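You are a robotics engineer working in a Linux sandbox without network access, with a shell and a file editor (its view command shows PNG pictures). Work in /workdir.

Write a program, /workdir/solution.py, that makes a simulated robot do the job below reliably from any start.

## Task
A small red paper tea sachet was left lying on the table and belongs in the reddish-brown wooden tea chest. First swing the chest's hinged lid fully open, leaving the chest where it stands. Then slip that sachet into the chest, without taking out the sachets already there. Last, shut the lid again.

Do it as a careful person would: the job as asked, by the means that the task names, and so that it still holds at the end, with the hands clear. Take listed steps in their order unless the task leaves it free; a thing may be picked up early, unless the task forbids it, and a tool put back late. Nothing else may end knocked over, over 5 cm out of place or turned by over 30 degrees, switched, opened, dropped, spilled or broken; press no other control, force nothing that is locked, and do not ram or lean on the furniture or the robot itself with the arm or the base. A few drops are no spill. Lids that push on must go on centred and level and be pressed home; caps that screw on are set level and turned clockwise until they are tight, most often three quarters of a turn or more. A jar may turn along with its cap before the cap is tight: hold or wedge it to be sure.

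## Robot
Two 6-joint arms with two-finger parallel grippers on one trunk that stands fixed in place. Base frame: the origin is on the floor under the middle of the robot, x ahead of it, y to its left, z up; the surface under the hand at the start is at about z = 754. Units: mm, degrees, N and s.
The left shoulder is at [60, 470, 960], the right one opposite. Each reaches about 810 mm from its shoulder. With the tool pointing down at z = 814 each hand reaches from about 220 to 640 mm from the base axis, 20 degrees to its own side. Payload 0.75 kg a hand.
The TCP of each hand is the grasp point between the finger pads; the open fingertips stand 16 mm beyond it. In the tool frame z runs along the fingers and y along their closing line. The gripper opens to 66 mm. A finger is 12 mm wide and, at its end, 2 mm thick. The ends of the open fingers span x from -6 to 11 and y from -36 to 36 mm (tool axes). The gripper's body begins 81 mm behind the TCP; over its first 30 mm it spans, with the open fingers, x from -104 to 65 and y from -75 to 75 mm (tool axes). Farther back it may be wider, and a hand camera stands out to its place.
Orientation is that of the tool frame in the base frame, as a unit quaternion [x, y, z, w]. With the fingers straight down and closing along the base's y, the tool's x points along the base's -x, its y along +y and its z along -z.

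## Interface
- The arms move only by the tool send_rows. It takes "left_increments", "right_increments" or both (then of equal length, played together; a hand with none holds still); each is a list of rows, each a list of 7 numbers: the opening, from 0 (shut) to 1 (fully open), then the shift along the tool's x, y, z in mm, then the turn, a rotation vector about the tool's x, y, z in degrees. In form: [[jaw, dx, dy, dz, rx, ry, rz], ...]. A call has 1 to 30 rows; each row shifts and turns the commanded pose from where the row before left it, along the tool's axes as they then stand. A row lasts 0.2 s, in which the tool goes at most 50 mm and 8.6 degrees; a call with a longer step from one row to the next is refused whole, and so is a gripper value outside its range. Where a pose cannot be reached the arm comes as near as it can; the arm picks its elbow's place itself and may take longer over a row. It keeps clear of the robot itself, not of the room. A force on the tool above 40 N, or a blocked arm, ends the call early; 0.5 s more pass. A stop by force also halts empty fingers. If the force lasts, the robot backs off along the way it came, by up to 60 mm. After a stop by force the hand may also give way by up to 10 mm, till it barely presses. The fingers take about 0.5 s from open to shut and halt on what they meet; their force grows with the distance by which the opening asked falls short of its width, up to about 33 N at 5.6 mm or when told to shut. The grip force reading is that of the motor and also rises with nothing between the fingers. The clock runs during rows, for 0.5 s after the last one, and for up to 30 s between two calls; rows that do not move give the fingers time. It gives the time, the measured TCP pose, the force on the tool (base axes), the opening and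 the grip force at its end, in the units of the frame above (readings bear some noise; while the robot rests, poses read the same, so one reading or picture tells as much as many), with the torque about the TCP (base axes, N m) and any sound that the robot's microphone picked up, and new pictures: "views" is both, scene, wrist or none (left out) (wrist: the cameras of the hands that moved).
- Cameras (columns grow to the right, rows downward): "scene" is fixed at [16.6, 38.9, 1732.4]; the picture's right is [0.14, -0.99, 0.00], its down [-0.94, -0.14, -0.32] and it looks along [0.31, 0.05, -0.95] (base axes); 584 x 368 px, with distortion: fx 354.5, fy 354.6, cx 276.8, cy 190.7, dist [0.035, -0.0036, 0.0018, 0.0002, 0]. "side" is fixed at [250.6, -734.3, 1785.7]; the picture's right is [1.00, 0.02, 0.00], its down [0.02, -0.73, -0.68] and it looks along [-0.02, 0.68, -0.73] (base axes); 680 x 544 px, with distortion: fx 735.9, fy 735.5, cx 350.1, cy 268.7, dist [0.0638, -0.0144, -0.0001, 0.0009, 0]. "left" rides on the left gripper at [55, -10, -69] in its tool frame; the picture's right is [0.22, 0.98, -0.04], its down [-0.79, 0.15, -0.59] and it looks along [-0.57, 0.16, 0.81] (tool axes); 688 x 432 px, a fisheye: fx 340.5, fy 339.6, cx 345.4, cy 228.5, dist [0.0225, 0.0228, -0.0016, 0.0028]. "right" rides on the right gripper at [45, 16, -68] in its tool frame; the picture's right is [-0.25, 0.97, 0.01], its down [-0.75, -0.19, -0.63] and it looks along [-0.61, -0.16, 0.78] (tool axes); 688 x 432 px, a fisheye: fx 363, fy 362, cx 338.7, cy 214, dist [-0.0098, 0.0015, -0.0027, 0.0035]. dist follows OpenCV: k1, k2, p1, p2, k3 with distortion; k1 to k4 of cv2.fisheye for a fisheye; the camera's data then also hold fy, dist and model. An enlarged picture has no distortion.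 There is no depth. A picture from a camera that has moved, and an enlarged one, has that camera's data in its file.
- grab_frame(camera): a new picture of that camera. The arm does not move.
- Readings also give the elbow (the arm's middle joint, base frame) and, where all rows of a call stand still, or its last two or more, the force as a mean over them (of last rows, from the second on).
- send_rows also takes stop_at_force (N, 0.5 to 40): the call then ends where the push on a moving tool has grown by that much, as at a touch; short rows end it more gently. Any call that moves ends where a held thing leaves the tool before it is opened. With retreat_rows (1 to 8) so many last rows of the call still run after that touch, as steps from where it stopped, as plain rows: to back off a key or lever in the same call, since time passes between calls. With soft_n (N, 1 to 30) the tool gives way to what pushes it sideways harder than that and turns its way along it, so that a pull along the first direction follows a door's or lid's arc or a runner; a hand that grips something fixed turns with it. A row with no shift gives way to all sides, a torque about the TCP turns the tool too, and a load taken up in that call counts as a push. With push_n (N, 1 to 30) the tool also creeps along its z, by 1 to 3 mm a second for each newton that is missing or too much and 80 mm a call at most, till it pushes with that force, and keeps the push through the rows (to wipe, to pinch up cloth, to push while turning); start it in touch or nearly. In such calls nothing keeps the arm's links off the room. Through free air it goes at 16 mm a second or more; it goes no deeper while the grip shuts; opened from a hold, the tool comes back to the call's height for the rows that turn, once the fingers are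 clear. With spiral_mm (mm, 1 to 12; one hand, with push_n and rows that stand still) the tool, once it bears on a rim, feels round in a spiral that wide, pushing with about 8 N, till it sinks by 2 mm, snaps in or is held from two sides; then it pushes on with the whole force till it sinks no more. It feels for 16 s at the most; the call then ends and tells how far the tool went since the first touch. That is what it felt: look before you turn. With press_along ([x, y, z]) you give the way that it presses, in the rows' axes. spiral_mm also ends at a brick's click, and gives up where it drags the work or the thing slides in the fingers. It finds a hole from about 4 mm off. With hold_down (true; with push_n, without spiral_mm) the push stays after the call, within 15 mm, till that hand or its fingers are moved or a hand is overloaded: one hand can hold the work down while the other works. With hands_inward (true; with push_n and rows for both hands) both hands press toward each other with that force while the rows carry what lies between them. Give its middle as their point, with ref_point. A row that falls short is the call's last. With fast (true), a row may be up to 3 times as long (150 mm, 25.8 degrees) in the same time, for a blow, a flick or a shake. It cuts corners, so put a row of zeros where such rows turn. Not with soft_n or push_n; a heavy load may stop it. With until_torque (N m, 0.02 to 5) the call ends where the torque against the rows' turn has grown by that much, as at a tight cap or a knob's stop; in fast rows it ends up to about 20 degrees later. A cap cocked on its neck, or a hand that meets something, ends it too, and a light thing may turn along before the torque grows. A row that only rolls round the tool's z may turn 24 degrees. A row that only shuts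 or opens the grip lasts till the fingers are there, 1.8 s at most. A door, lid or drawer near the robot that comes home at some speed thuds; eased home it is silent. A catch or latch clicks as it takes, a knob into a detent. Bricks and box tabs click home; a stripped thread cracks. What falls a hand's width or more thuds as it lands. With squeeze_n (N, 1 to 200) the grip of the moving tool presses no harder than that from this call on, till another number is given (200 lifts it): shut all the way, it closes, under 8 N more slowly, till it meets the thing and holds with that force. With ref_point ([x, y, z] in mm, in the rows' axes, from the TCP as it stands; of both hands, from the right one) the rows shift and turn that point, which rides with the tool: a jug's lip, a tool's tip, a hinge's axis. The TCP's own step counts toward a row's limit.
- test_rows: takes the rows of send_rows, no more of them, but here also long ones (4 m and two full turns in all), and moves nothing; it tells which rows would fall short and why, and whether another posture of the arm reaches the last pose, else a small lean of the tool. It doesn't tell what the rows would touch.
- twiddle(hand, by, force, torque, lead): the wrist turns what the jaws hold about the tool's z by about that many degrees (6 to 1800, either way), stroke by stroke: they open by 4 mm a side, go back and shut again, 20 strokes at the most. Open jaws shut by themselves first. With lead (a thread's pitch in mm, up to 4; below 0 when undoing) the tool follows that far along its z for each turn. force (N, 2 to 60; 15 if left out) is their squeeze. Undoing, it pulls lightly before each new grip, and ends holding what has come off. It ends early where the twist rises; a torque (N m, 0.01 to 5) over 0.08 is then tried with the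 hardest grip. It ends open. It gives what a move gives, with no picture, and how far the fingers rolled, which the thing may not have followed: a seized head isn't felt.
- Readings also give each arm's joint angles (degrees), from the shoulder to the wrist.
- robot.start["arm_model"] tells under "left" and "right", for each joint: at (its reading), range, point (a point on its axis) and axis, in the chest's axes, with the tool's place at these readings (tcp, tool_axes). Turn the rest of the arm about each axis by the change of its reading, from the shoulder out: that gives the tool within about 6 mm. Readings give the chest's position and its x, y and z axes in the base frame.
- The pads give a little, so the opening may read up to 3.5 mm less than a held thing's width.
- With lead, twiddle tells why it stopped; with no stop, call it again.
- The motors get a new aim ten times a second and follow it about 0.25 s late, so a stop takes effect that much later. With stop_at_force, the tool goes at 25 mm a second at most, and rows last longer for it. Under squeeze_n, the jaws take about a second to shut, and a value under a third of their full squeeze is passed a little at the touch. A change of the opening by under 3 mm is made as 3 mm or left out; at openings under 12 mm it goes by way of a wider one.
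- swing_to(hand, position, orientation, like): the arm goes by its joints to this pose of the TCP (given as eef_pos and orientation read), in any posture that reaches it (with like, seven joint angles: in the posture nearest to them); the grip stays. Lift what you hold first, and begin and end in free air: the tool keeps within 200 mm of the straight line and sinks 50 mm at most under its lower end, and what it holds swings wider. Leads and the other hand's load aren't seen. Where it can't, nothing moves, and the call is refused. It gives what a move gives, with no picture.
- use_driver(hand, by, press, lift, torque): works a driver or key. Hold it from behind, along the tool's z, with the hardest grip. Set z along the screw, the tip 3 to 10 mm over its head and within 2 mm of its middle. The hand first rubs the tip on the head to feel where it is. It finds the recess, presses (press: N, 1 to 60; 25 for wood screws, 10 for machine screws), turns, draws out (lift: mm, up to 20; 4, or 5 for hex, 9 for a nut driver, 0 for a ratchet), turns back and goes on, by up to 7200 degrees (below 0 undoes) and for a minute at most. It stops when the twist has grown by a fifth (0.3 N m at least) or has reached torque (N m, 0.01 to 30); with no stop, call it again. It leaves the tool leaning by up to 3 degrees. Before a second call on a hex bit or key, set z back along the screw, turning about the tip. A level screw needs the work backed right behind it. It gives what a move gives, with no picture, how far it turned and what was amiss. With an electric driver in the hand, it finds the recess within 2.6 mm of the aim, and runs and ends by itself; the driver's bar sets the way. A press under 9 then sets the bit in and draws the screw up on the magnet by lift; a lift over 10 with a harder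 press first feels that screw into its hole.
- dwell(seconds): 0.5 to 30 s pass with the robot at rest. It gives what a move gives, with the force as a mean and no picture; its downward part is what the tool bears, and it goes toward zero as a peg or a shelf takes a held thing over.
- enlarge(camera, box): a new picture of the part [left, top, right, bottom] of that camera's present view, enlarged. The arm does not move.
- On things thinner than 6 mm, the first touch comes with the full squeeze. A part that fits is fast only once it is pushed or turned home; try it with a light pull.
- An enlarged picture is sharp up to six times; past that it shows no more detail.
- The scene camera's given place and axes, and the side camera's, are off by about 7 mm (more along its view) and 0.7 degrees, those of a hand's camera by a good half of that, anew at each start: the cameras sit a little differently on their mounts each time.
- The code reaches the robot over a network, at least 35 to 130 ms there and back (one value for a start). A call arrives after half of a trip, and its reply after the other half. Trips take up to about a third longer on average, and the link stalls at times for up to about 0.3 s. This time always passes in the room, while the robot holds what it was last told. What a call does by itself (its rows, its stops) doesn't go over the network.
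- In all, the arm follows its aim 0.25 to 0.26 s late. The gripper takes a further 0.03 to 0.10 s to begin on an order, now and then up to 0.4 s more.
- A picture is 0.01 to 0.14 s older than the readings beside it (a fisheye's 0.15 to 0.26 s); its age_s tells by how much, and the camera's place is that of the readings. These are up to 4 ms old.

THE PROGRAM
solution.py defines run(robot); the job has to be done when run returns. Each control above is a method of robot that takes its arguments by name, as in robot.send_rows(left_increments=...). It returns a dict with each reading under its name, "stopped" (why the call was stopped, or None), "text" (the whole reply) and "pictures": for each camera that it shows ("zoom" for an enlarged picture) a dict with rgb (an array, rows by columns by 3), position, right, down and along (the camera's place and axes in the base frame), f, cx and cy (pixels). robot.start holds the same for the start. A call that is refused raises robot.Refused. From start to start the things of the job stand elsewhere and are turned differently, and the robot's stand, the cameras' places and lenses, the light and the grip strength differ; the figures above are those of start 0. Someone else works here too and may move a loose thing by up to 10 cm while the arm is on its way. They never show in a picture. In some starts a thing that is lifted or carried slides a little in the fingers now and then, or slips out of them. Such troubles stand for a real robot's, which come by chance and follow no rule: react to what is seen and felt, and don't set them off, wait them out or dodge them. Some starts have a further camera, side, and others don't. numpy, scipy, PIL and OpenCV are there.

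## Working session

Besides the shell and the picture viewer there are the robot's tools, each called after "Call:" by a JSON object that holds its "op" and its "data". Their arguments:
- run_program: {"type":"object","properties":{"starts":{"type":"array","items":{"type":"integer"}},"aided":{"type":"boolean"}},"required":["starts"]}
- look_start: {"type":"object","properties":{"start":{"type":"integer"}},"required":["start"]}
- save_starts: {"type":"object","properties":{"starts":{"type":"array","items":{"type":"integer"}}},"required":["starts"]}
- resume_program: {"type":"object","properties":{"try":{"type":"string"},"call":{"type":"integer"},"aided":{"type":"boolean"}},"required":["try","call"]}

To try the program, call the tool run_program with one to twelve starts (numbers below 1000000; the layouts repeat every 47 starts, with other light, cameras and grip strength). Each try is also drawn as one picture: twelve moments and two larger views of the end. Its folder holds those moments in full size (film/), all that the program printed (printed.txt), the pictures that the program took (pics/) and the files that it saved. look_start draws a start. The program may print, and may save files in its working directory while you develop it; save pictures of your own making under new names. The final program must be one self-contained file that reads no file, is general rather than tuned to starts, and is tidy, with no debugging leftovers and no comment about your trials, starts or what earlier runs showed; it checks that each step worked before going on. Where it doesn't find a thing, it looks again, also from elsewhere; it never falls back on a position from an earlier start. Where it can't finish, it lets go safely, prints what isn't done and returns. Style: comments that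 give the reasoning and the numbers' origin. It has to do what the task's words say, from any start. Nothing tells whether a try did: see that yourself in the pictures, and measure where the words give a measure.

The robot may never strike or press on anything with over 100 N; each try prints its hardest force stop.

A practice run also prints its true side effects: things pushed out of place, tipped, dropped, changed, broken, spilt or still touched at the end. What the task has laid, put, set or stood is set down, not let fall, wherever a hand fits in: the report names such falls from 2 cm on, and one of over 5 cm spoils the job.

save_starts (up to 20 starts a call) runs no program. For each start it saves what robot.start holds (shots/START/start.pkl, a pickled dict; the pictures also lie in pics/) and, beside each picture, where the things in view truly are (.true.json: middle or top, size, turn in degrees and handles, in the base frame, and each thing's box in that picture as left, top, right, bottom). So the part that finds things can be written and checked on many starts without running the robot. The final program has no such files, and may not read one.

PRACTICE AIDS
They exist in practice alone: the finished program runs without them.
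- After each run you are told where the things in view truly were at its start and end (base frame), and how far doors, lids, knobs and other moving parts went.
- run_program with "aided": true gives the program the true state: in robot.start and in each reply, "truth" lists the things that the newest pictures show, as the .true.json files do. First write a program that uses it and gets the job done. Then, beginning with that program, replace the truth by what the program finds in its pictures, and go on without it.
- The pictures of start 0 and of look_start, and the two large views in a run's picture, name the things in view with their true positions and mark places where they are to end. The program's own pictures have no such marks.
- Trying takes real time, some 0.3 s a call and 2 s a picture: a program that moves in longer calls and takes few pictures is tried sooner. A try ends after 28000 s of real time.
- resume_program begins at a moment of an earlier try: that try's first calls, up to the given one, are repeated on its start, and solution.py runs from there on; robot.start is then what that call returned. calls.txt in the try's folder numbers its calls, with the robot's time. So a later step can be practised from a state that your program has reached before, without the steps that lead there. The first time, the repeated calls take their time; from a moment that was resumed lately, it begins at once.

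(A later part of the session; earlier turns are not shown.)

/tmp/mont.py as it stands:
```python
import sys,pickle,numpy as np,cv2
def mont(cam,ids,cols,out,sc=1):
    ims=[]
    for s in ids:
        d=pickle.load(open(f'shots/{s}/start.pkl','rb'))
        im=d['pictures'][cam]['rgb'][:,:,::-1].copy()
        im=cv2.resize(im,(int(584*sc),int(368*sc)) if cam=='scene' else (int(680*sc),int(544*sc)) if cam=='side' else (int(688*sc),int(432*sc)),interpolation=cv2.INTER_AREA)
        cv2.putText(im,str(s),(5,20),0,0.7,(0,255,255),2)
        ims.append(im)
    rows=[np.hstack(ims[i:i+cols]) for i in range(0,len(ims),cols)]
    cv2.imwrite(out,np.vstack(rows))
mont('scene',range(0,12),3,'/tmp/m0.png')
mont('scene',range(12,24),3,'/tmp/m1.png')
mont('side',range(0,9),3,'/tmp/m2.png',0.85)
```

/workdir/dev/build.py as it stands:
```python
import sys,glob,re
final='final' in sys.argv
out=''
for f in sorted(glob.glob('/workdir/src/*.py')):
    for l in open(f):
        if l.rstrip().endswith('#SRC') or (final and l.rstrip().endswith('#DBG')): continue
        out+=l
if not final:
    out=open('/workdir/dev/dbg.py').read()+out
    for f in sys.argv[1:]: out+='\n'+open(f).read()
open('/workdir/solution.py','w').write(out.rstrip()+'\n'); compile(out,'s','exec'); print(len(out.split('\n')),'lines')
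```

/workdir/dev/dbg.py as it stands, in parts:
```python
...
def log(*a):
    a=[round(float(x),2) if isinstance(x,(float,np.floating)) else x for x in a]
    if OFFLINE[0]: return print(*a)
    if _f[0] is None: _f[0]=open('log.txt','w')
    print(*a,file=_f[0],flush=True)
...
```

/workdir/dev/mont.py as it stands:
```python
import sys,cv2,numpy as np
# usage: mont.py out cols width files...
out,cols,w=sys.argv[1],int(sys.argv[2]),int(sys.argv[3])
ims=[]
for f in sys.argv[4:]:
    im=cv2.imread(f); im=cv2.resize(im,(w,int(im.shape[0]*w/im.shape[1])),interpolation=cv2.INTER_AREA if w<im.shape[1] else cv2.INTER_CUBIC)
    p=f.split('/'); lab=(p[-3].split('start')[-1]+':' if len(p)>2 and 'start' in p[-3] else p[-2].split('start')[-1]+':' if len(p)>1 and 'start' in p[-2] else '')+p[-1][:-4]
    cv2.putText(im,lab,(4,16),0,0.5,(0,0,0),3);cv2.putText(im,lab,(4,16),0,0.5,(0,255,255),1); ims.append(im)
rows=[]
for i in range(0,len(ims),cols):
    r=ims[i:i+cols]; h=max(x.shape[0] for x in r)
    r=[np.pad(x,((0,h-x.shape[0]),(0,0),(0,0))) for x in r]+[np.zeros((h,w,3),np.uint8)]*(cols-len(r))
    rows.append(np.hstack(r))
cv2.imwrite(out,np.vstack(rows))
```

```bash
cd /workdir && python3 dev/build.py && cat > dev/sm <<'E'
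#!/bin/bash
# one-line-per-start summary
for d in /workdir/runs/$(printf %03d $1)_start${2:-*}; do echo -n "== ${d##*_start}: "; grep -E "^ survey|^ gripped|^ knob miss|SETBACK|^ astride|^ HELD|^ slid|^plan pick|^ stowed|^STOP" $d/log.txt | sed -E 's/^ survey ([-0-9.]+).*/<\1>/; s/^ knob miss/km/; s/^ gripped/g/; s/^ HELD \[.*\] \[.*\] /H /; s/^STOP.*(row [0-9]+: [^;]*; short by [0-9.]+).*/STOP \1/' | cut -c1-110 | tr '\n' ' ' | sed 's/  */ /g'; grep TRUTH $d/log.txt | tail -1 | sed 's/ *TRUTH chest moved/END/; s/  */ /g'|tr -d '\n'; echo; done
E
chmod +x dev/sm
```

```text
1266 lines
```

Call:
{"op": "run_program", "data": {"starts": [1,7,8,9,12,27], "aided": true}}

```text
start 1: the program ran to its end; ended at 155 s after 148 calls; force stops 0; side effects: tea red is still touched; picture: runs/017_start1/film.png
truly, at the start (base frame, mm): tea chest lid middle [446.0, 225.0, 815.0], turned to -0.0 degrees (shut 0.0, open 92.0); tea sachet middle [282.0, 7.0, 748.0], turned -33.0 degrees; tea chest middle [446.0, 225.0, 767.0], turned -83.0 degrees; napkin middle [283.0, -293.0, 746.0], its own corners [[324.0, -195.0, 746.0], [323.0, -196.0, 747.0], [332.0, -384.0, 747.0], [334.0, -384.0, 746.0]], 52% lying open; bread plate middle [499.0, -249.0, 756.0], turned 139.0 degrees; fork middle [399.0, -302.0, 752.0], turned -79.0 degrees
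truly, at the end (base frame, mm): tea chest lid middle [550.0, 236.0, 863.0], turned to 92.0 degrees (shut 0.0, open 92.0); tea sachet middle [436.0, 117.0, 852.0], turned 97.0 degrees; tea chest top [447.0, 225.0, 751.0], turned -84.0 degrees; tea sachet middle [429.0, 188.0, 780.0], turned -84.0 degrees; tea sachet middle [418.0, 187.0, 780.0], turned -84.0 degrees; tea sachet middle [424.0, 188.0, 780.0], turned -84.0 degrees; tea sachet middle [412.0, 187.0, 780.0], turned -84.0 degrees; tea sachet middle [407.0, 186.0, 780.0], turned -84.0 degrees; tea sachet middle [401.0, 186.0, 781.0], turned -84.0 degrees; tea chest middle [447.0, 225.0, 767.0], turned -84.0 degrees; tea sachet middle [417.0, 256.0, 780.0], turned -84.0 degrees; tea sachet middle [399.0, 254.0, 780.0], turned -84.0 degrees; tea sachet middle [422.0, 258.0, 780.0], turned -84.0 degrees; tea sachet middle [411.0, 257.0, 780.0], turned -84.0 degrees; tea sachet middle [405.0, 256.0, 780.0], turned -84.0 degrees; tea sachet middle [394.0, 254.0, 781.0], turned -84.0 degrees
truly, parts that move: tea chest lid turns from 0 (shut) to 92 (open) degrees: -0 at the start, -0 to 92 on the way, 92 at the end
Setback while trying to put the sachet into the chest: the hand camera does not show the chest where it was
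Setback while trying to put the sachet into the chest: the hand camera does not show the chest where it was
Setback while trying to put the sachet into the chest: the hand camera does not show the chest where it was
Setback while trying to put the sachet into the chest: the hand camera does not show the chest where it was
Setback while trying to put the sachet into the chest: the hand camera does not show the chest where it was
Not done: put the sachet into the chest; shut the lid

start 7: the program ran to its end; ended at 335 s after 278 calls; force stops 0; side effects: tea red is still touched; picture: runs/017_start7/film.png
truly, at the start (base frame, mm): tea chest lid middle [385.0, 22.0, 817.0], turned to 7.6 degrees (shut 0.0, open 92.0); tea sachet middle [224.0, 3.0, 742.0], turned -172.0 degrees; tea chest middle [382.0, 22.0, 761.0], turned -96.0 degrees; bread plate middle [454.0, -339.0, 751.0], turned 84.0 degrees; fork middle [309.0, -364.0, 746.0], turned -73.0 degrees; napkin middle [197.0, -342.0, 741.0], its own corners [[255.0, -253.0, 741.0], [255.0, -254.0, 742.0], [228.0, -440.0, 742.0], [230.0, -440.0, 741.0]], 52% lying open
truly, at the end (base frame, mm): tea chest lid middle [501.0, -2.0, 856.0], turned to 92.0 degrees (shut 0.0, open 92.0); tea sachet middle [289.0, -73.0, 867.0], turned -101.0 degrees; tea chest top [401.0, 17.0, 746.0], turned -101.0 degrees; tea sachet middle [347.0, -7.0, 775.0], turned -101.0 degrees; tea sachet middle [352.0, -9.0, 774.0], turned -101.0 degrees; tea sachet middle [358.0, -10.0, 774.0], turned -101.0 degrees; tea sachet middle [363.0, -11.0, 774.0], turned -101.0 degrees; tea sachet middle [369.0, -11.0, 774.0], turned -101.0 degrees; tea sachet middle [374.0, -13.0, 774.0], turned -101.0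 degrees; tea sachet middle [360.0, 59.0, 775.0], turned -101.0 degrees; tea sachet middle [365.0, 58.0, 774.0], turned -101.0 degrees; tea sachet middle [370.0, 58.0, 774.0], turned -101.0 degrees; tea sachet middle [376.0, 57.0, 774.0], turned -101.0 degrees; tea sachet middle [381.0, 54.0, 774.0], turned -101.0 degrees; tea sachet middle [387.0, 55.0, 774.0], turned -101.0 degrees; tea chest middle [401.0, 17.0, 761.0], turned -101.0 degrees
truly, parts that move: tea chest lid turns from 0 (shut) to 92 (open) degrees: 7.6 at the start, 7.6 to 92 on the way, 92 at the end
Setback while trying to put the sachet into the chest: no hand can get round the sachet
Setback while trying to put the sachet into the chest: the arm fell short
Setback while trying to put the sachet into the chest: the arm fell short
Setback while trying to put the sachet into the chest: the hand camera does not show the chest where it was
Setback while trying to put the sachet into the chest: the hand camera does not show the chest where it was
Not done: put the sachet into the chest; shut the lid

start 8: the program ran to its end; ended at 177 s after 149 calls; force stops 0; side effects: none; picture: runs/017_start8/film.png
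truly, at the start (base frame, mm): tea chest lid middle [489.0, 326.0, 826.0], turned to 12.4 degrees (shut 0.0, open 92.0); tea sachet middle [353.0, 129.0, 744.0], turned -61.0 degrees; tea sachet middle [435.0, 431.0, 776.0], turned -91.0 degrees; tea sachet middle [434.0, 361.0, 776.0], turned -91.0 degrees; tea sachet middle [432.0, 293.0, 776.0], turned -91.0 degrees; fork middle [420.0, -226.0, 748.0], turned -98.0 degrees; napkin middle [304.0, -236.0, 742.0], its own corners [[348.0, -140.0, 742.0], [348.0, -141.0, 743.0], [348.0, -329.0, 743.0], [350.0, -329.0, 742.0]], 52% lying open; tea chest middle [482.0, 326.0, 763.0], turned -91.0 degrees; bread plate middle [584.0, -180.0, 752.0], turned 76.0 degrees
truly, at the end (base frame, mm): tea chest lid middle [482.0, 321.0, 810.0], turned to -0.0 degrees (shut 0.0, open 92.0); tea sachet middle [438.0, 217.0, 768.0], turned -92.0 degrees; tea sachet middle [437.0, 427.0, 776.0], turned -92.0 degrees; tea sachet middle [443.0, 428.0, 776.0], turned -92.0 degrees; tea sachet middle [449.0, 426.0, 776.0], turned -92.0 degrees; tea sachet middle [454.0, 426.0, 776.0], turned -92.0 degrees; tea sachet middle [434.0, 357.0, 776.0], turned -92.0 degrees; tea sachet middle [460.0, 427.0, 776.0], turned -92.0 degrees; tea sachet middle [440.0, 357.0, 776.0], turned -92.0 degrees; tea sachet middle [466.0, 426.0, 776.0], turned -92.0 degrees; tea sachet middle [446.0, 358.0, 776.0], turned -92.0 degrees; tea sachet middle [451.0, 358.0, 776.0], turned -92.0 degrees; tea sachet middle [457.0, 356.0, 776.0], turned -92.0 degrees; tea sachet middle [463.0, 357.0, 776.0], turned -92.0 degrees; tea sachet middle [431.0, 292.0, 776.0], turned -92.0 degrees; tea sachet middle [437.0, 291.0, 776.0], turned -92.0 degrees
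truly, parts that move: tea chest lid turns from 0 (shut) to 92 (open) degrees: 12.4 at the start, -0 to 92 on the way, -0 at the end
Done: the sachet is in the chest and the lid is shut.

start 9: the program ran to its end; ended at 235 s after 194 calls; force stops 1, the hardest at 40 N; side effects: none; picture: runs/017_start9/film.png
truly, at the start (base frame, mm): tea chest lid middle [602.0, 63.0, 840.0], turned to 15.4 degrees (shut 0.0, open 92.0); tea sachet middle [437.0, -25.0, 749.0], turned -112.0 degrees; napkin middle [315.0, -335.0, 747.0], its own corners [[364.0, -241.0, 747.0], [364.0, -242.0, 748.0], [355.0, -430.0, 747.0], [358.0, -430.0, 747.0]], 52% lying open; fork middle [410.0, -287.0, 752.0], turned -78.0 degrees; tea sachet middle [551.0, 12.0, 783.0], turned -76.0 degrees; tea sachet middle [533.0, 83.0, 783.0], turned -76.0 degrees; tea sachet middle [514.0, 156.0, 783.0], turned -76.0 degrees
truly, at the end (base frame, mm): tea chest lid middle [594.0, 60.0, 820.0], turned to -0.0 degrees (shut 0.0, open 92.0); tea sachet middle [584.0, -59.0, 774.0], turned 106.0 degrees; napkin middle [315.0, -335.0, 747.0], its own corners [[364.0, -241.0, 747.0], [364.0, -242.0, 748.0], [355.0, -430.0, 747.0], [358.0, -430.0, 747.0]], 52% lying open; fork middle [410.0, -287.0, 752.0], turned -78.0 degrees; bread plate middle [572.0, -359.0, 757.0], turned 72.0 degrees
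truly, parts that move: tea chest lid turns from 0 (shut) to 92 (open) degrees: 15.4 at the start, -0 to 92 on the way, -0 at the end
Setback while trying to open the lid: stopped in row 1 (left hand): the force on the tool passed its limit at 40 N (the readings are from after the stop); the commanded pose is now the measured one
Done: the sachet is in the chest and the lid is shut.

start 12: the program ran to its end; ended at 137 s after 123 calls; force stops 0; side effects: tea red is still touched; picture: runs/017_start12/film.png
truly, at the start (base frame, mm): tea chest lid middle [597.0, 40.0, 858.0], turned to 17.1 degrees (shut 0.0, open 92.0); tea sachet middle [414.0, -132.0, 760.0], turned -23.0 degrees; tea sachet middle [545.0, 164.0, 796.0], turned -97.0 degrees; tea sachet middle [535.0, 87.0, 796.0], turned -97.0 degrees; tea sachet middle [525.0, 11.0, 796.0], turned -97.0 degrees; napkin middle [373.0, -384.0, 758.0], its own corners [[421.0, -289.0, 758.0], [420.0, -290.0, 759.0], [414.0, -478.0, 758.0], [417.0, -478.0, 758.0]], 52% lying open; tea chest middle [585.0, 42.0, 781.0], turned -97.0 degrees; fork middle [496.0, -385.0, 763.0], turned -103.0 degrees
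truly, at the end (base frame, mm): tea chest lid middle [702.0, 25.0, 888.0], turned to 92.0 degrees (shut 0.0, open 92.0); tea sachet middle [487.0, -57.0, 890.0], turned -98.0 degrees; tea chest top [588.0, 41.0, 763.0], turned -98.0 degrees; tea sachet middle [528.0, 10.0, 796.0], turned -98.0 degrees; tea sachet middle [534.0, 9.0, 796.0], turned -98.0 degrees; tea sachet middle [540.0, 8.0, 796.0], turned -98.0 degrees; tea sachet middle [547.0, 7.0, 796.0], turned -98.0 degrees; tea sachet middle [553.0, 7.0, 796.0], turned -98.0 degrees; tea sachet middle [559.0, 5.0, 796.0], turned -98.0 degrees; tea sachet middle [538.0, 86.0, 796.0], turned -98.0 degrees; tea sachet middle [544.0, 85.0, 796.0], turned -98.0 degrees; tea sachet middle [551.0, 85.0, 796.0], turned -98.0 degrees; tea sachet middle [557.0, 85.0, 796.0], turned -98.0 degrees; tea sachet middle [563.0, 82.0, 796.0], turned -98.0 degrees; tea chest middle [588.0, 41.0, 781.0], turned -98.0 degrees; tea sachet middle [570.0, 83.0, 796.0], turned -98.0 degrees
truly, parts that move: tea chest lid turns from 0 (shut) to 92 (open) degrees: 17.1 at the start, 16.9 to 92 on the way, 92 at the end
Setback while trying to put the sachet into the chest: the hand camera does not show the chest where it was
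Setback while trying to put the sachet into the chest: the hand camera does not show the chest where it was
Setback while trying to put the sachet into the chest: the hand camera does not show the chest where it was
Setback while trying to put the sachet into the chest: the hand camera does not show the chest where it was
Setback while trying to put the sachet into the chest: the hand camera does not show the chest where it was
Not done: put the sachet into the chest; shut the lid

start 27: the program ran to its end; ended at 147 s after 123 calls; force stops 0; side effects: tea red is still touched; picture: runs/017_start27/film.png
truly, at the start (base frame, mm): tea chest lid middle [363.0, 119.0, 827.0], turned to 9.1 degrees (shut 0.0, open 92.0); tea sachet middle [344.0, -167.0, 747.0], turned -29.0 degrees; tea sachet middle [339.0, 58.0, 780.0], turned -54.0 degrees; tea sachet middle [256.0, 174.0, 780.0], turned -54.0 degrees; tea sachet middle [298.0, 115.0, 780.0], turned -54.0 degrees; tea chest middle [359.0, 116.0, 766.0], turned -54.0 degrees; napkin middle [515.0, -262.0, 745.0], its own corners [[493.0, -158.0, 745.0], [493.0, -159.0, 746.0], [606.0, -309.0, 746.0], [608.0, -308.0, 745.0]], 52% lying open
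truly, at the end (base frame, mm): tea chest lid middle [447.0, 180.0, 864.0], turned to 92.0 degrees (shut 0.0, open 92.0); tea sachet middle [344.0, -34.0, 864.0], turned -54.0 degrees; tea chest top [362.0, 117.0, 750.0], turned -54.0 degrees; tea sachet middle [342.0, 59.0, 780.0], turned -54.0 degrees; tea sachet middle [347.0, 62.0, 780.0], turned -54.0 degrees; tea sachet middle [352.0, 66.0, 780.0], turned -54.0 degrees; tea sachet middle [357.0, 69.0, 780.0], turned -54.0 degrees; tea sachet middle [361.0, 73.0, 780.0], turned -54.0 degrees; tea sachet middle [366.0, 75.0, 780.0], turned -54.0 degrees; tea sachet middle [301.0, 116.0, 780.0], turned -54.0 degrees; tea sachet middle [305.0, 119.0, 780.0], turned -54.0 degrees; tea sachet middle [309.0, 123.0, 780.0], turned -54.0 degrees; tea sachet middle [314.0, 127.0, 780.0], turned -54.0 degrees; tea sachet middle [319.0, 129.0, 780.0], turned -54.0 degrees; tea chest middle [362.0, 117.0, 766.0], turned -54.0 degrees; tea sachet middle [323.0, 134.0, 780.0], turned -54.0 degrees
truly, parts that move: tea chest lid turns from 0 (shut) to 92 (open) degrees: 9.1 at the start, 9 to 92 on the way, 92 at the end
Setback while trying to put the sachet into the chest: the hand camera does not show the chest where it was
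Setback while trying to put the sachet into the chest: the hand camera does not show the chest where it was
Setback while trying to put the sachet into the chest: the hand camera does not show the chest where it was
Setback while trying to put the sachet into the chest: the hand camera does not show the chest where it was
Setback while trying to put the sachet into the chest: the hand camera does not show the chest where it was
Not done: put the sachet into the chest; shut the lid
```

```bash
cd /workdir && dev/sm 17
```

```text
== 1: <0.0> km [2. 1.7 0.8] g 13.42 <44.85> <76.43> <92.0> <91.51> plan pick left 15.31 (180, 0, -1) astride -0.23 0.58 H 0.73 55.8 H 0.78 55.8 H 0.78 55.8 SETBACK the hand camera does not show the chest where it was H 0.79 55.8 SETBACK the hand camera does not show the chest where it was H 0.79 55.8 H 0.79 55.8 SETBACK the hand camera does not show the chest where it was H 0.81 55.8 H 0.78 55.8 SETBACK the hand camera does not show the chest where it was H 0.81 55.8 H 0.78 55.8 SETBACK the hand camera does not show the chest where it was END [ 1. -1. 0. -0.6] lid 92.0
== 12: <17.15> km [-2.3 2.3 1.1] g 12.81 <47.48> <77.31> <92.0> <91.95> plan pick right 12.37 (0, 0, -1) astride 2.17 -0.72 H 0.78 61.6 H 0.74 61.6 SETBACK the hand camera does not show the chest where it was H 0.69 61.6 SETBACK the hand camera does not show the chest where it was H 0.69 61.6 SETBACK the hand camera does not show the chest where it was H 0.68 61.6 SETBACK the hand camera does not show the chest where it was H 0.68 61.6 SETBACK the hand camera does not show the chest where it was END [ 3. -2. 0. 0.] lid 92.0
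== 27: <8.8> km [-0.5 0.4 -0. ] g 13.28 <48.74> <73.87> <92.0> <92.0> plan pick right 20.54 (0, 0, -1) astride -0.5 0.98 H 0.89 57.1 H 0.86 57.1 SETBACK the hand camera does not show the chest where it was H 0.86 57.1 SETBACK the hand camera does not show the chest where it was H 0.87 57.1 SETBACK the hand camera does not show the chest where it was H 0.86 57.1 SETBACK the hand camera does not show the chest where it was H 0.86 57.1 SETBACK the hand camera does not show the chest where it was END [2. 1. 0. 0.5] lid 92.0
== 7: <7.2> km [ 0.2 2.1 -1.7] g 10.97 <48.07> <73.15> <87.49> <91.76> <91.95> plan pick left -16.05 (0, -10, 1) slid plan pick left -21.44 (0, -10, 1) slid plan pick left -12.45 (0, -20, 1) slid plan pick left -7.94 (0, -10, 1) slid plan pick left -9.66 (0, -10, -1) SETBACK no hand can get round the sachet plan pick left -9.66 (0, -10, -1) STOP row 4: the arm would meet the robot's body; short by 3.0 SETBACK the arm fell short plan pick left -9.58 (0, -10, -1) STOP row 4: the arm would meet the robot's body; short by 4.0 SETBACK the arm fell short plan pick left -9.46 (0, -10, -1) slid plan pick left -2.83 (0, -10, 1) slid plan pick left -0.01 (0, -10, 1) slid plan pick left -0.11 (0, -10, 1) slid plan pick left 1.85 (0, -10, 1) astride 0.06 -3.22 H 0.68 54.6 H 0.6 54.6 SETBACK the hand camera does not show the chest where it was H 0.51 54.6 SETBACK the hand camera does not show the chest where it was END [ 18. -12. 0. -4.7] lid 92.0
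== 8: <13.49> km [ 1.5 0.7 -0.3] g 13.24 <47.45> <76.18> <91.52> <92.0> plan pick left 24.21 (0, 0, -1) astride -1.77 0.48 H 0.91 55.4 H 0.83 55.4 H 0.81 55.4 <92.0> km [-2.1 2.3 1.4] g 13.11 <45.88> <0.0> END [ 0. -6. 0. -1.1] lid -0.0 sachet [438.0, 217.0, 768.0] -92.0 34 58.0
== 9: <15.42> km [-3.8 -1.7 -2.8] km [ 0.2 -0.1 2.1] g 13.45 STOP stopped in row 1 (left hand): the force on the tool passed its limit at 40 N (the readings are from after SETBACK stopped in row 1 (left hand): the force on the tool passed its limit at 40 N (the readings are from af <45.72> <75.37> <92.0> <92.0> plan pick right 3.15 (0, 10, -1) slid plan pick right 5.6 (180, 0, 1) slid plan pick right 8.81 (180, -10, 1) astride -0.84 -0.22 H 0.78 59.2 H 0.79 59.2 H 0.79 59.2 <91.03> km [-2.6 3.4 -1.2] g 11.72 <42.88> <0.0> END [1. 3. 0. 2.4] lid -0.0 sachet [584.0, -59.0, 774.0] 106.0 34 62.0
```

```bash
cd /workdir && f(){ grep -B3 SETBACK runs/017_start$1/log.txt | grep -o "fit[0-9]*" | head -1; }; python3 dev/mont.py /tmp/m.png 2 660 runs/017_start1/$(f 1)*.jpg runs/017_start12/$(f 12)*.jpg runs/017_start27/$(f 27)*.jpg runs/017_start9/$(grep -B7 placed runs/017_start9/log.txt | grep -o "fit[0-9]*" | tail -1)*.jpg; for s in 1 8 9 12 27; do echo $s; sed -n '/astride/,$p' runs/017_start$s/log.txt | grep -E "sight chest|placed" | head -3 | sed 's/  */ /g'; done; grep -B6 -m1 STOP runs/017_start9/log.txt | sed 's/  */ /g' | cut -c1-150; echo; grep -E "^plan slide|^sachet|^ down|TRUTH|^ held|^ to |gripped" runs/017_start7/log.txt | head -34 | sed -z 's/\n   TRUTH chest moved/ T/g; s/  */ /g' | cut -c1-200
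```

```text
1
 sight chest [ 4.4 6.8 -1.3] [-2.8 0.5 0.7] angle 92.61 share 0.56
 sight chest [-0.2 0.6 0.6] [ 0. -0.4 -0.4] angle 91.54 share 0.49
 sight chest [ 0.9 -0.7 0.2] [-0.2 0.1 0.3] angle 93.59 share 0.48
8
 sight chest [4.4 1.3 1.9] [ 0. 0.3 -0.7] angle 91.84 share 0.52
 sight chest [-2.3 0.1 -0.8] [ 0.3 -0.5 -0. ] angle 90.99 share 0.54
 placed [ 1. -0.3 0.3]
9
 sight chest [-1.3 -1.5 -0.5] [-2.5 -1.6 -0.7] angle 92.41 share 0.51
 sight chest [0.9 3.1 3.5] [0.5 0.4 0.1] angle 92.35 share 0.57
 placed [-0.4 -0.1 -2.3]
12
 sight chest [ 3.9 13.3 16.6] [ 0.8 -4.2 0.9] angle 94.21 share 0.45
 sight chest [13.7 8.3 18.9] [ 0.2 -3.3 -0.3] angle 94.2 share 0.47
 sight chest [ 7.1 8.2 10.7] [ 0.8 -4.8 0.2] angle 91.75 share 0.47
27
 sight chest [-14.3 -2.2 -13.9] [0.7 4.7 2.4] angle 89.64 share 0.44
 sight chest [-1.4 -2.3 -0.2] [-0.2 8.5 1.2] angle 92.34 share 0.49
 sight chest [-7.7 -2.2 -5.2] [0.3 7.1 1.8] angle 91.53 share 0.47
 sight chest [-2.1 -0.5 -0.6] [ 0. -0.3 0.1] angle 15.51 share 0.7
 knob miss [ 0.2 -0.1 2.1]
 TRUTH chest moved [1. 0. 0. 0.] lid 15.4 sachet [437.0, -25.0, 749.0] -112.0 0 62.0
 grip 25.3 0 {'squeeze_n': 25} 13.9 21.9
 gripped 13.45
 move l 28.0 [561.1 69.2 944.5] err [-1.4 -2.3 -5.8] [0.2 0.7 0.1] F [19.8, -26.6, -4.2] op 13.9 q [ 52. 53. 43. -49. 65. 66.]
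STOP stopped in row 1 (left hand): the force on the tool passed its limit at 40 N (the readings are from after the stop); the commanded pose is now th

 TRUTH chest moved [0. 0. 0. 0.] lid 7.6 sachet [224.0, 3.0, 742.0] -172.0 0 57.0 T [0. 0. 0. 0.] lid 7.6 sachet [224.0, 3.0, 742.0] -172.0 0 57.0
 gripped 10.97 T [1. 3. 0. 1.1] lid 47.9 sachet [224.0, 3.0, 742.0] -172.0 0 57.0
 held T [2. 8. 0. 1.7] lid 47.8 sachet [224.0, 3.0, 742.0] -172.0 0 57.0
 to 78 T [2. 8. 0. 1.7] lid 73.4 sachet [224.0, 3.0, 742.0] -172.0 0 57.0
 to 98.35 T [5. 5. 0. 0.6] lid 92.0 sachet [224.0, 3.0, 742.0] -172.0 0 57.0
 to 104.36 T [ 20. -10. 0. -4.1] lid 92.0 sachet [224.0, 3.0, 742.0] -172.0 0 57.0 T [ 18. -11. 0. -5.3] lid 92.0 sachet [224.0, 3.0, 742.0] -172.0 0 57.0 T [ 18. -11. 0. -5.3] lid 92.0 sachet [224.0,
sachet scene [228.2 9.9 752.5] -82.82 w 55.73 56.42 0.91
plan slide left 16.12 (90, -20) [10.6 -2.1 -0.1] 50
 down -2.99 T [ 18. -11. 0. -5.3] lid 92.0 sachet [224.0, 2.0, 742.0] -172.0 0 57.0 T [ 18. -11. 0. -5.3] lid 92.0 sachet [222.0, -6.0, 742.0] -171.0 0 57.0
sachet scene [226.9 0.7 752.5] -81.26 w 55.71 56.42 0.91
plan slide left 13.18 (240, 20) [10.3 -2. -0.1] 75
 down -1.58 T [ 18. -11. 0. -5.3] lid 92.0 sachet [223.0, -8.0, 742.0] -171.0 0 57.0 T [ 18. -11. 0. -5.3] lid 92.0 sachet [241.0, -8.0, 742.0] -167.0 0 57.0
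sachet scene [245. -1. 752.5] -77.93 w 55.66 56.42 0.9
plan slide left 9.84 (270, 0) [20. 0. 0.] 50
 down -2.78 T [ 18. -11. 0. -5.3] lid 92.0 sachet [242.0, -10.0, 742.0] -167.0 0 57.0 T [ 18. -11. 0. -5.3] lid 92.0 sachet [251.0, -17.0, 742.0] -160.0 0 57.0
sachet scene [255.1 -10.1 752.5] -70.9 w 55.62 56.42 0.9
plan slide left 13.67 (30, 0) [0. 0. 0.] 50
 down -2.03 T [ 18. -11. 0. -5.3] lid 92.0 sachet [252.0, -19.0, 742.0] -160.0 0 57.0 T [ 18. -11. 0. -5.3] lid 92.0 sachet [243.0, -21.0, 742.0] -156.0 0 57.0
```

View /tmp/m.png

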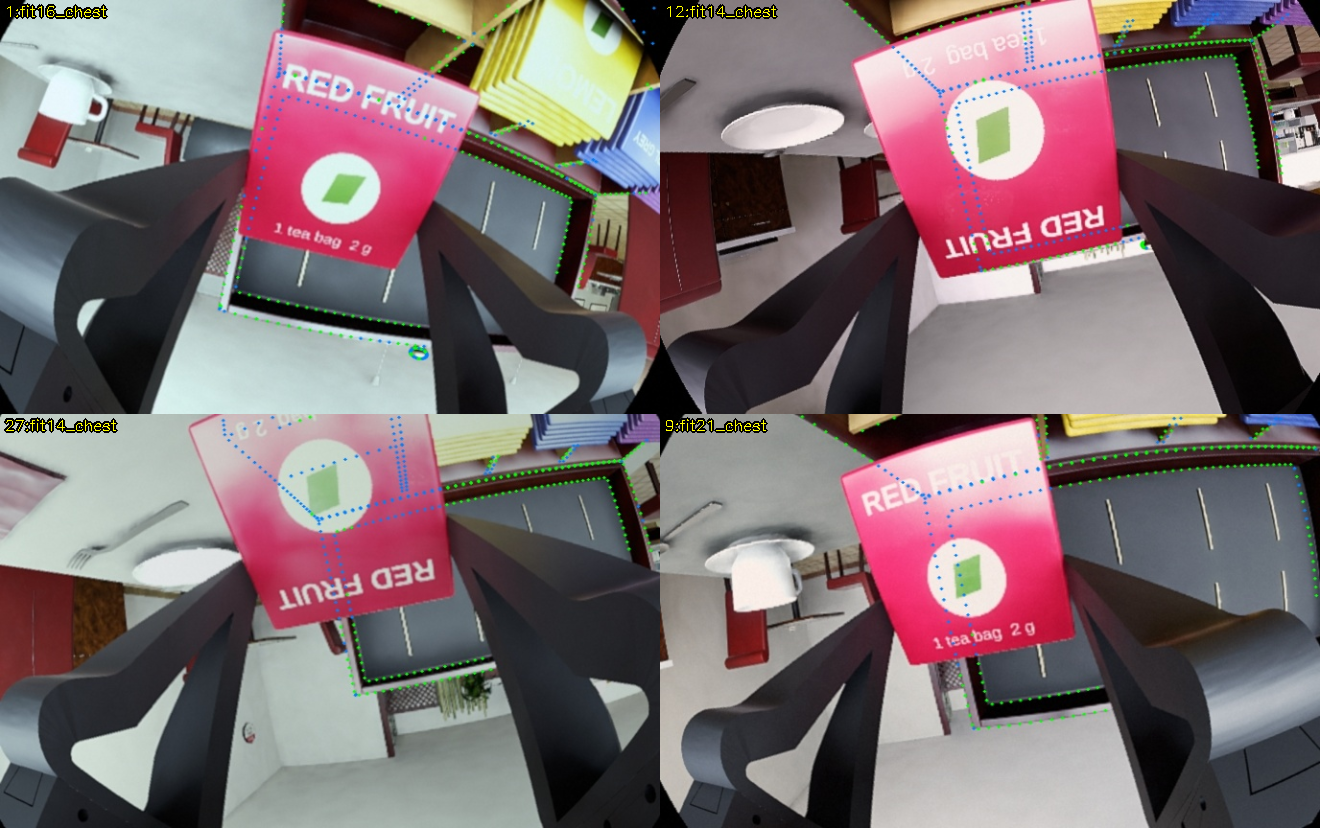

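```bash
cd /workdir && grep -B12 "survey 87.49" runs/017_start7/log.txt | sed 's/  */ /g' | cut -c1-150; grep -B2 "survey 91.76" runs/017_start7/log.txt; n=$(grep -B3 "survey 87.49" runs/017_start7/log.txt | grep -o "fit[0-9]*"); m=$(grep -B3 "survey 91.76" runs/017_start7/log.txt | grep -o "fit[0-9]*"); python3 dev/mont.py /tmp/m.png 2 688 runs/017_start7/$n*.jpg runs/017_start7/$m*.jpg
```

```text
 settled [-1. 0.4 -0.7]
 [fit07]
 sight chest [-2.4 -2.3 0.2] [0.3 0. 0.4] angle 73.15 share 0.75
 survey 73.15 [ 7.8 -2.3 11.9]
 TRUTH chest moved [2. 8. 0. 1.7] lid 73.4 sachet [224.0, 3.0, 742.0] -172.0 0 57.0
 move l 58.5 [472.5 -21.6 930.1] err [-5.8 -2.4 -4.5] [0. 0.2 0.3] F [-18.6, 25.0, -0.3] op 0.0 q [ 60. 47. 54. -36. 61. 70.]
 move l 59.4 [435.7 -17.6 930.7] err [-0.2 -1.1 -0.7] [-0. 0.3 -0.2] F [11.6, -24.2, -1.4] op 0.0 q [ 64. 41. 65. -42. 58. 79.]
 to 98.35
 move l 61.6 [257.7 39.7 926.2] err [-1.5 1.9 0.5] [-0.2 -0. -0.1] F [5.9, -16.8, -1.1] op 66.0 q [ 74. 21. 92. -20. 63. 80.]
 settled [-0.7 0.6 -0.2]
 [fit08]
 sight chest [-6.9 0.5 -2.8] [-0.2 -1.8 -0.6] angle 87.49 share 0.73
 survey 87.49 [ 0.9 -1.8 9.2]
   [fit09]
  sight chest [-13.6  -3.    1.6] [-1.5  1.4 -4.7] angle 91.76 share 0.74
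 survey 91.76 [-12.6  -4.8  10.8]
```

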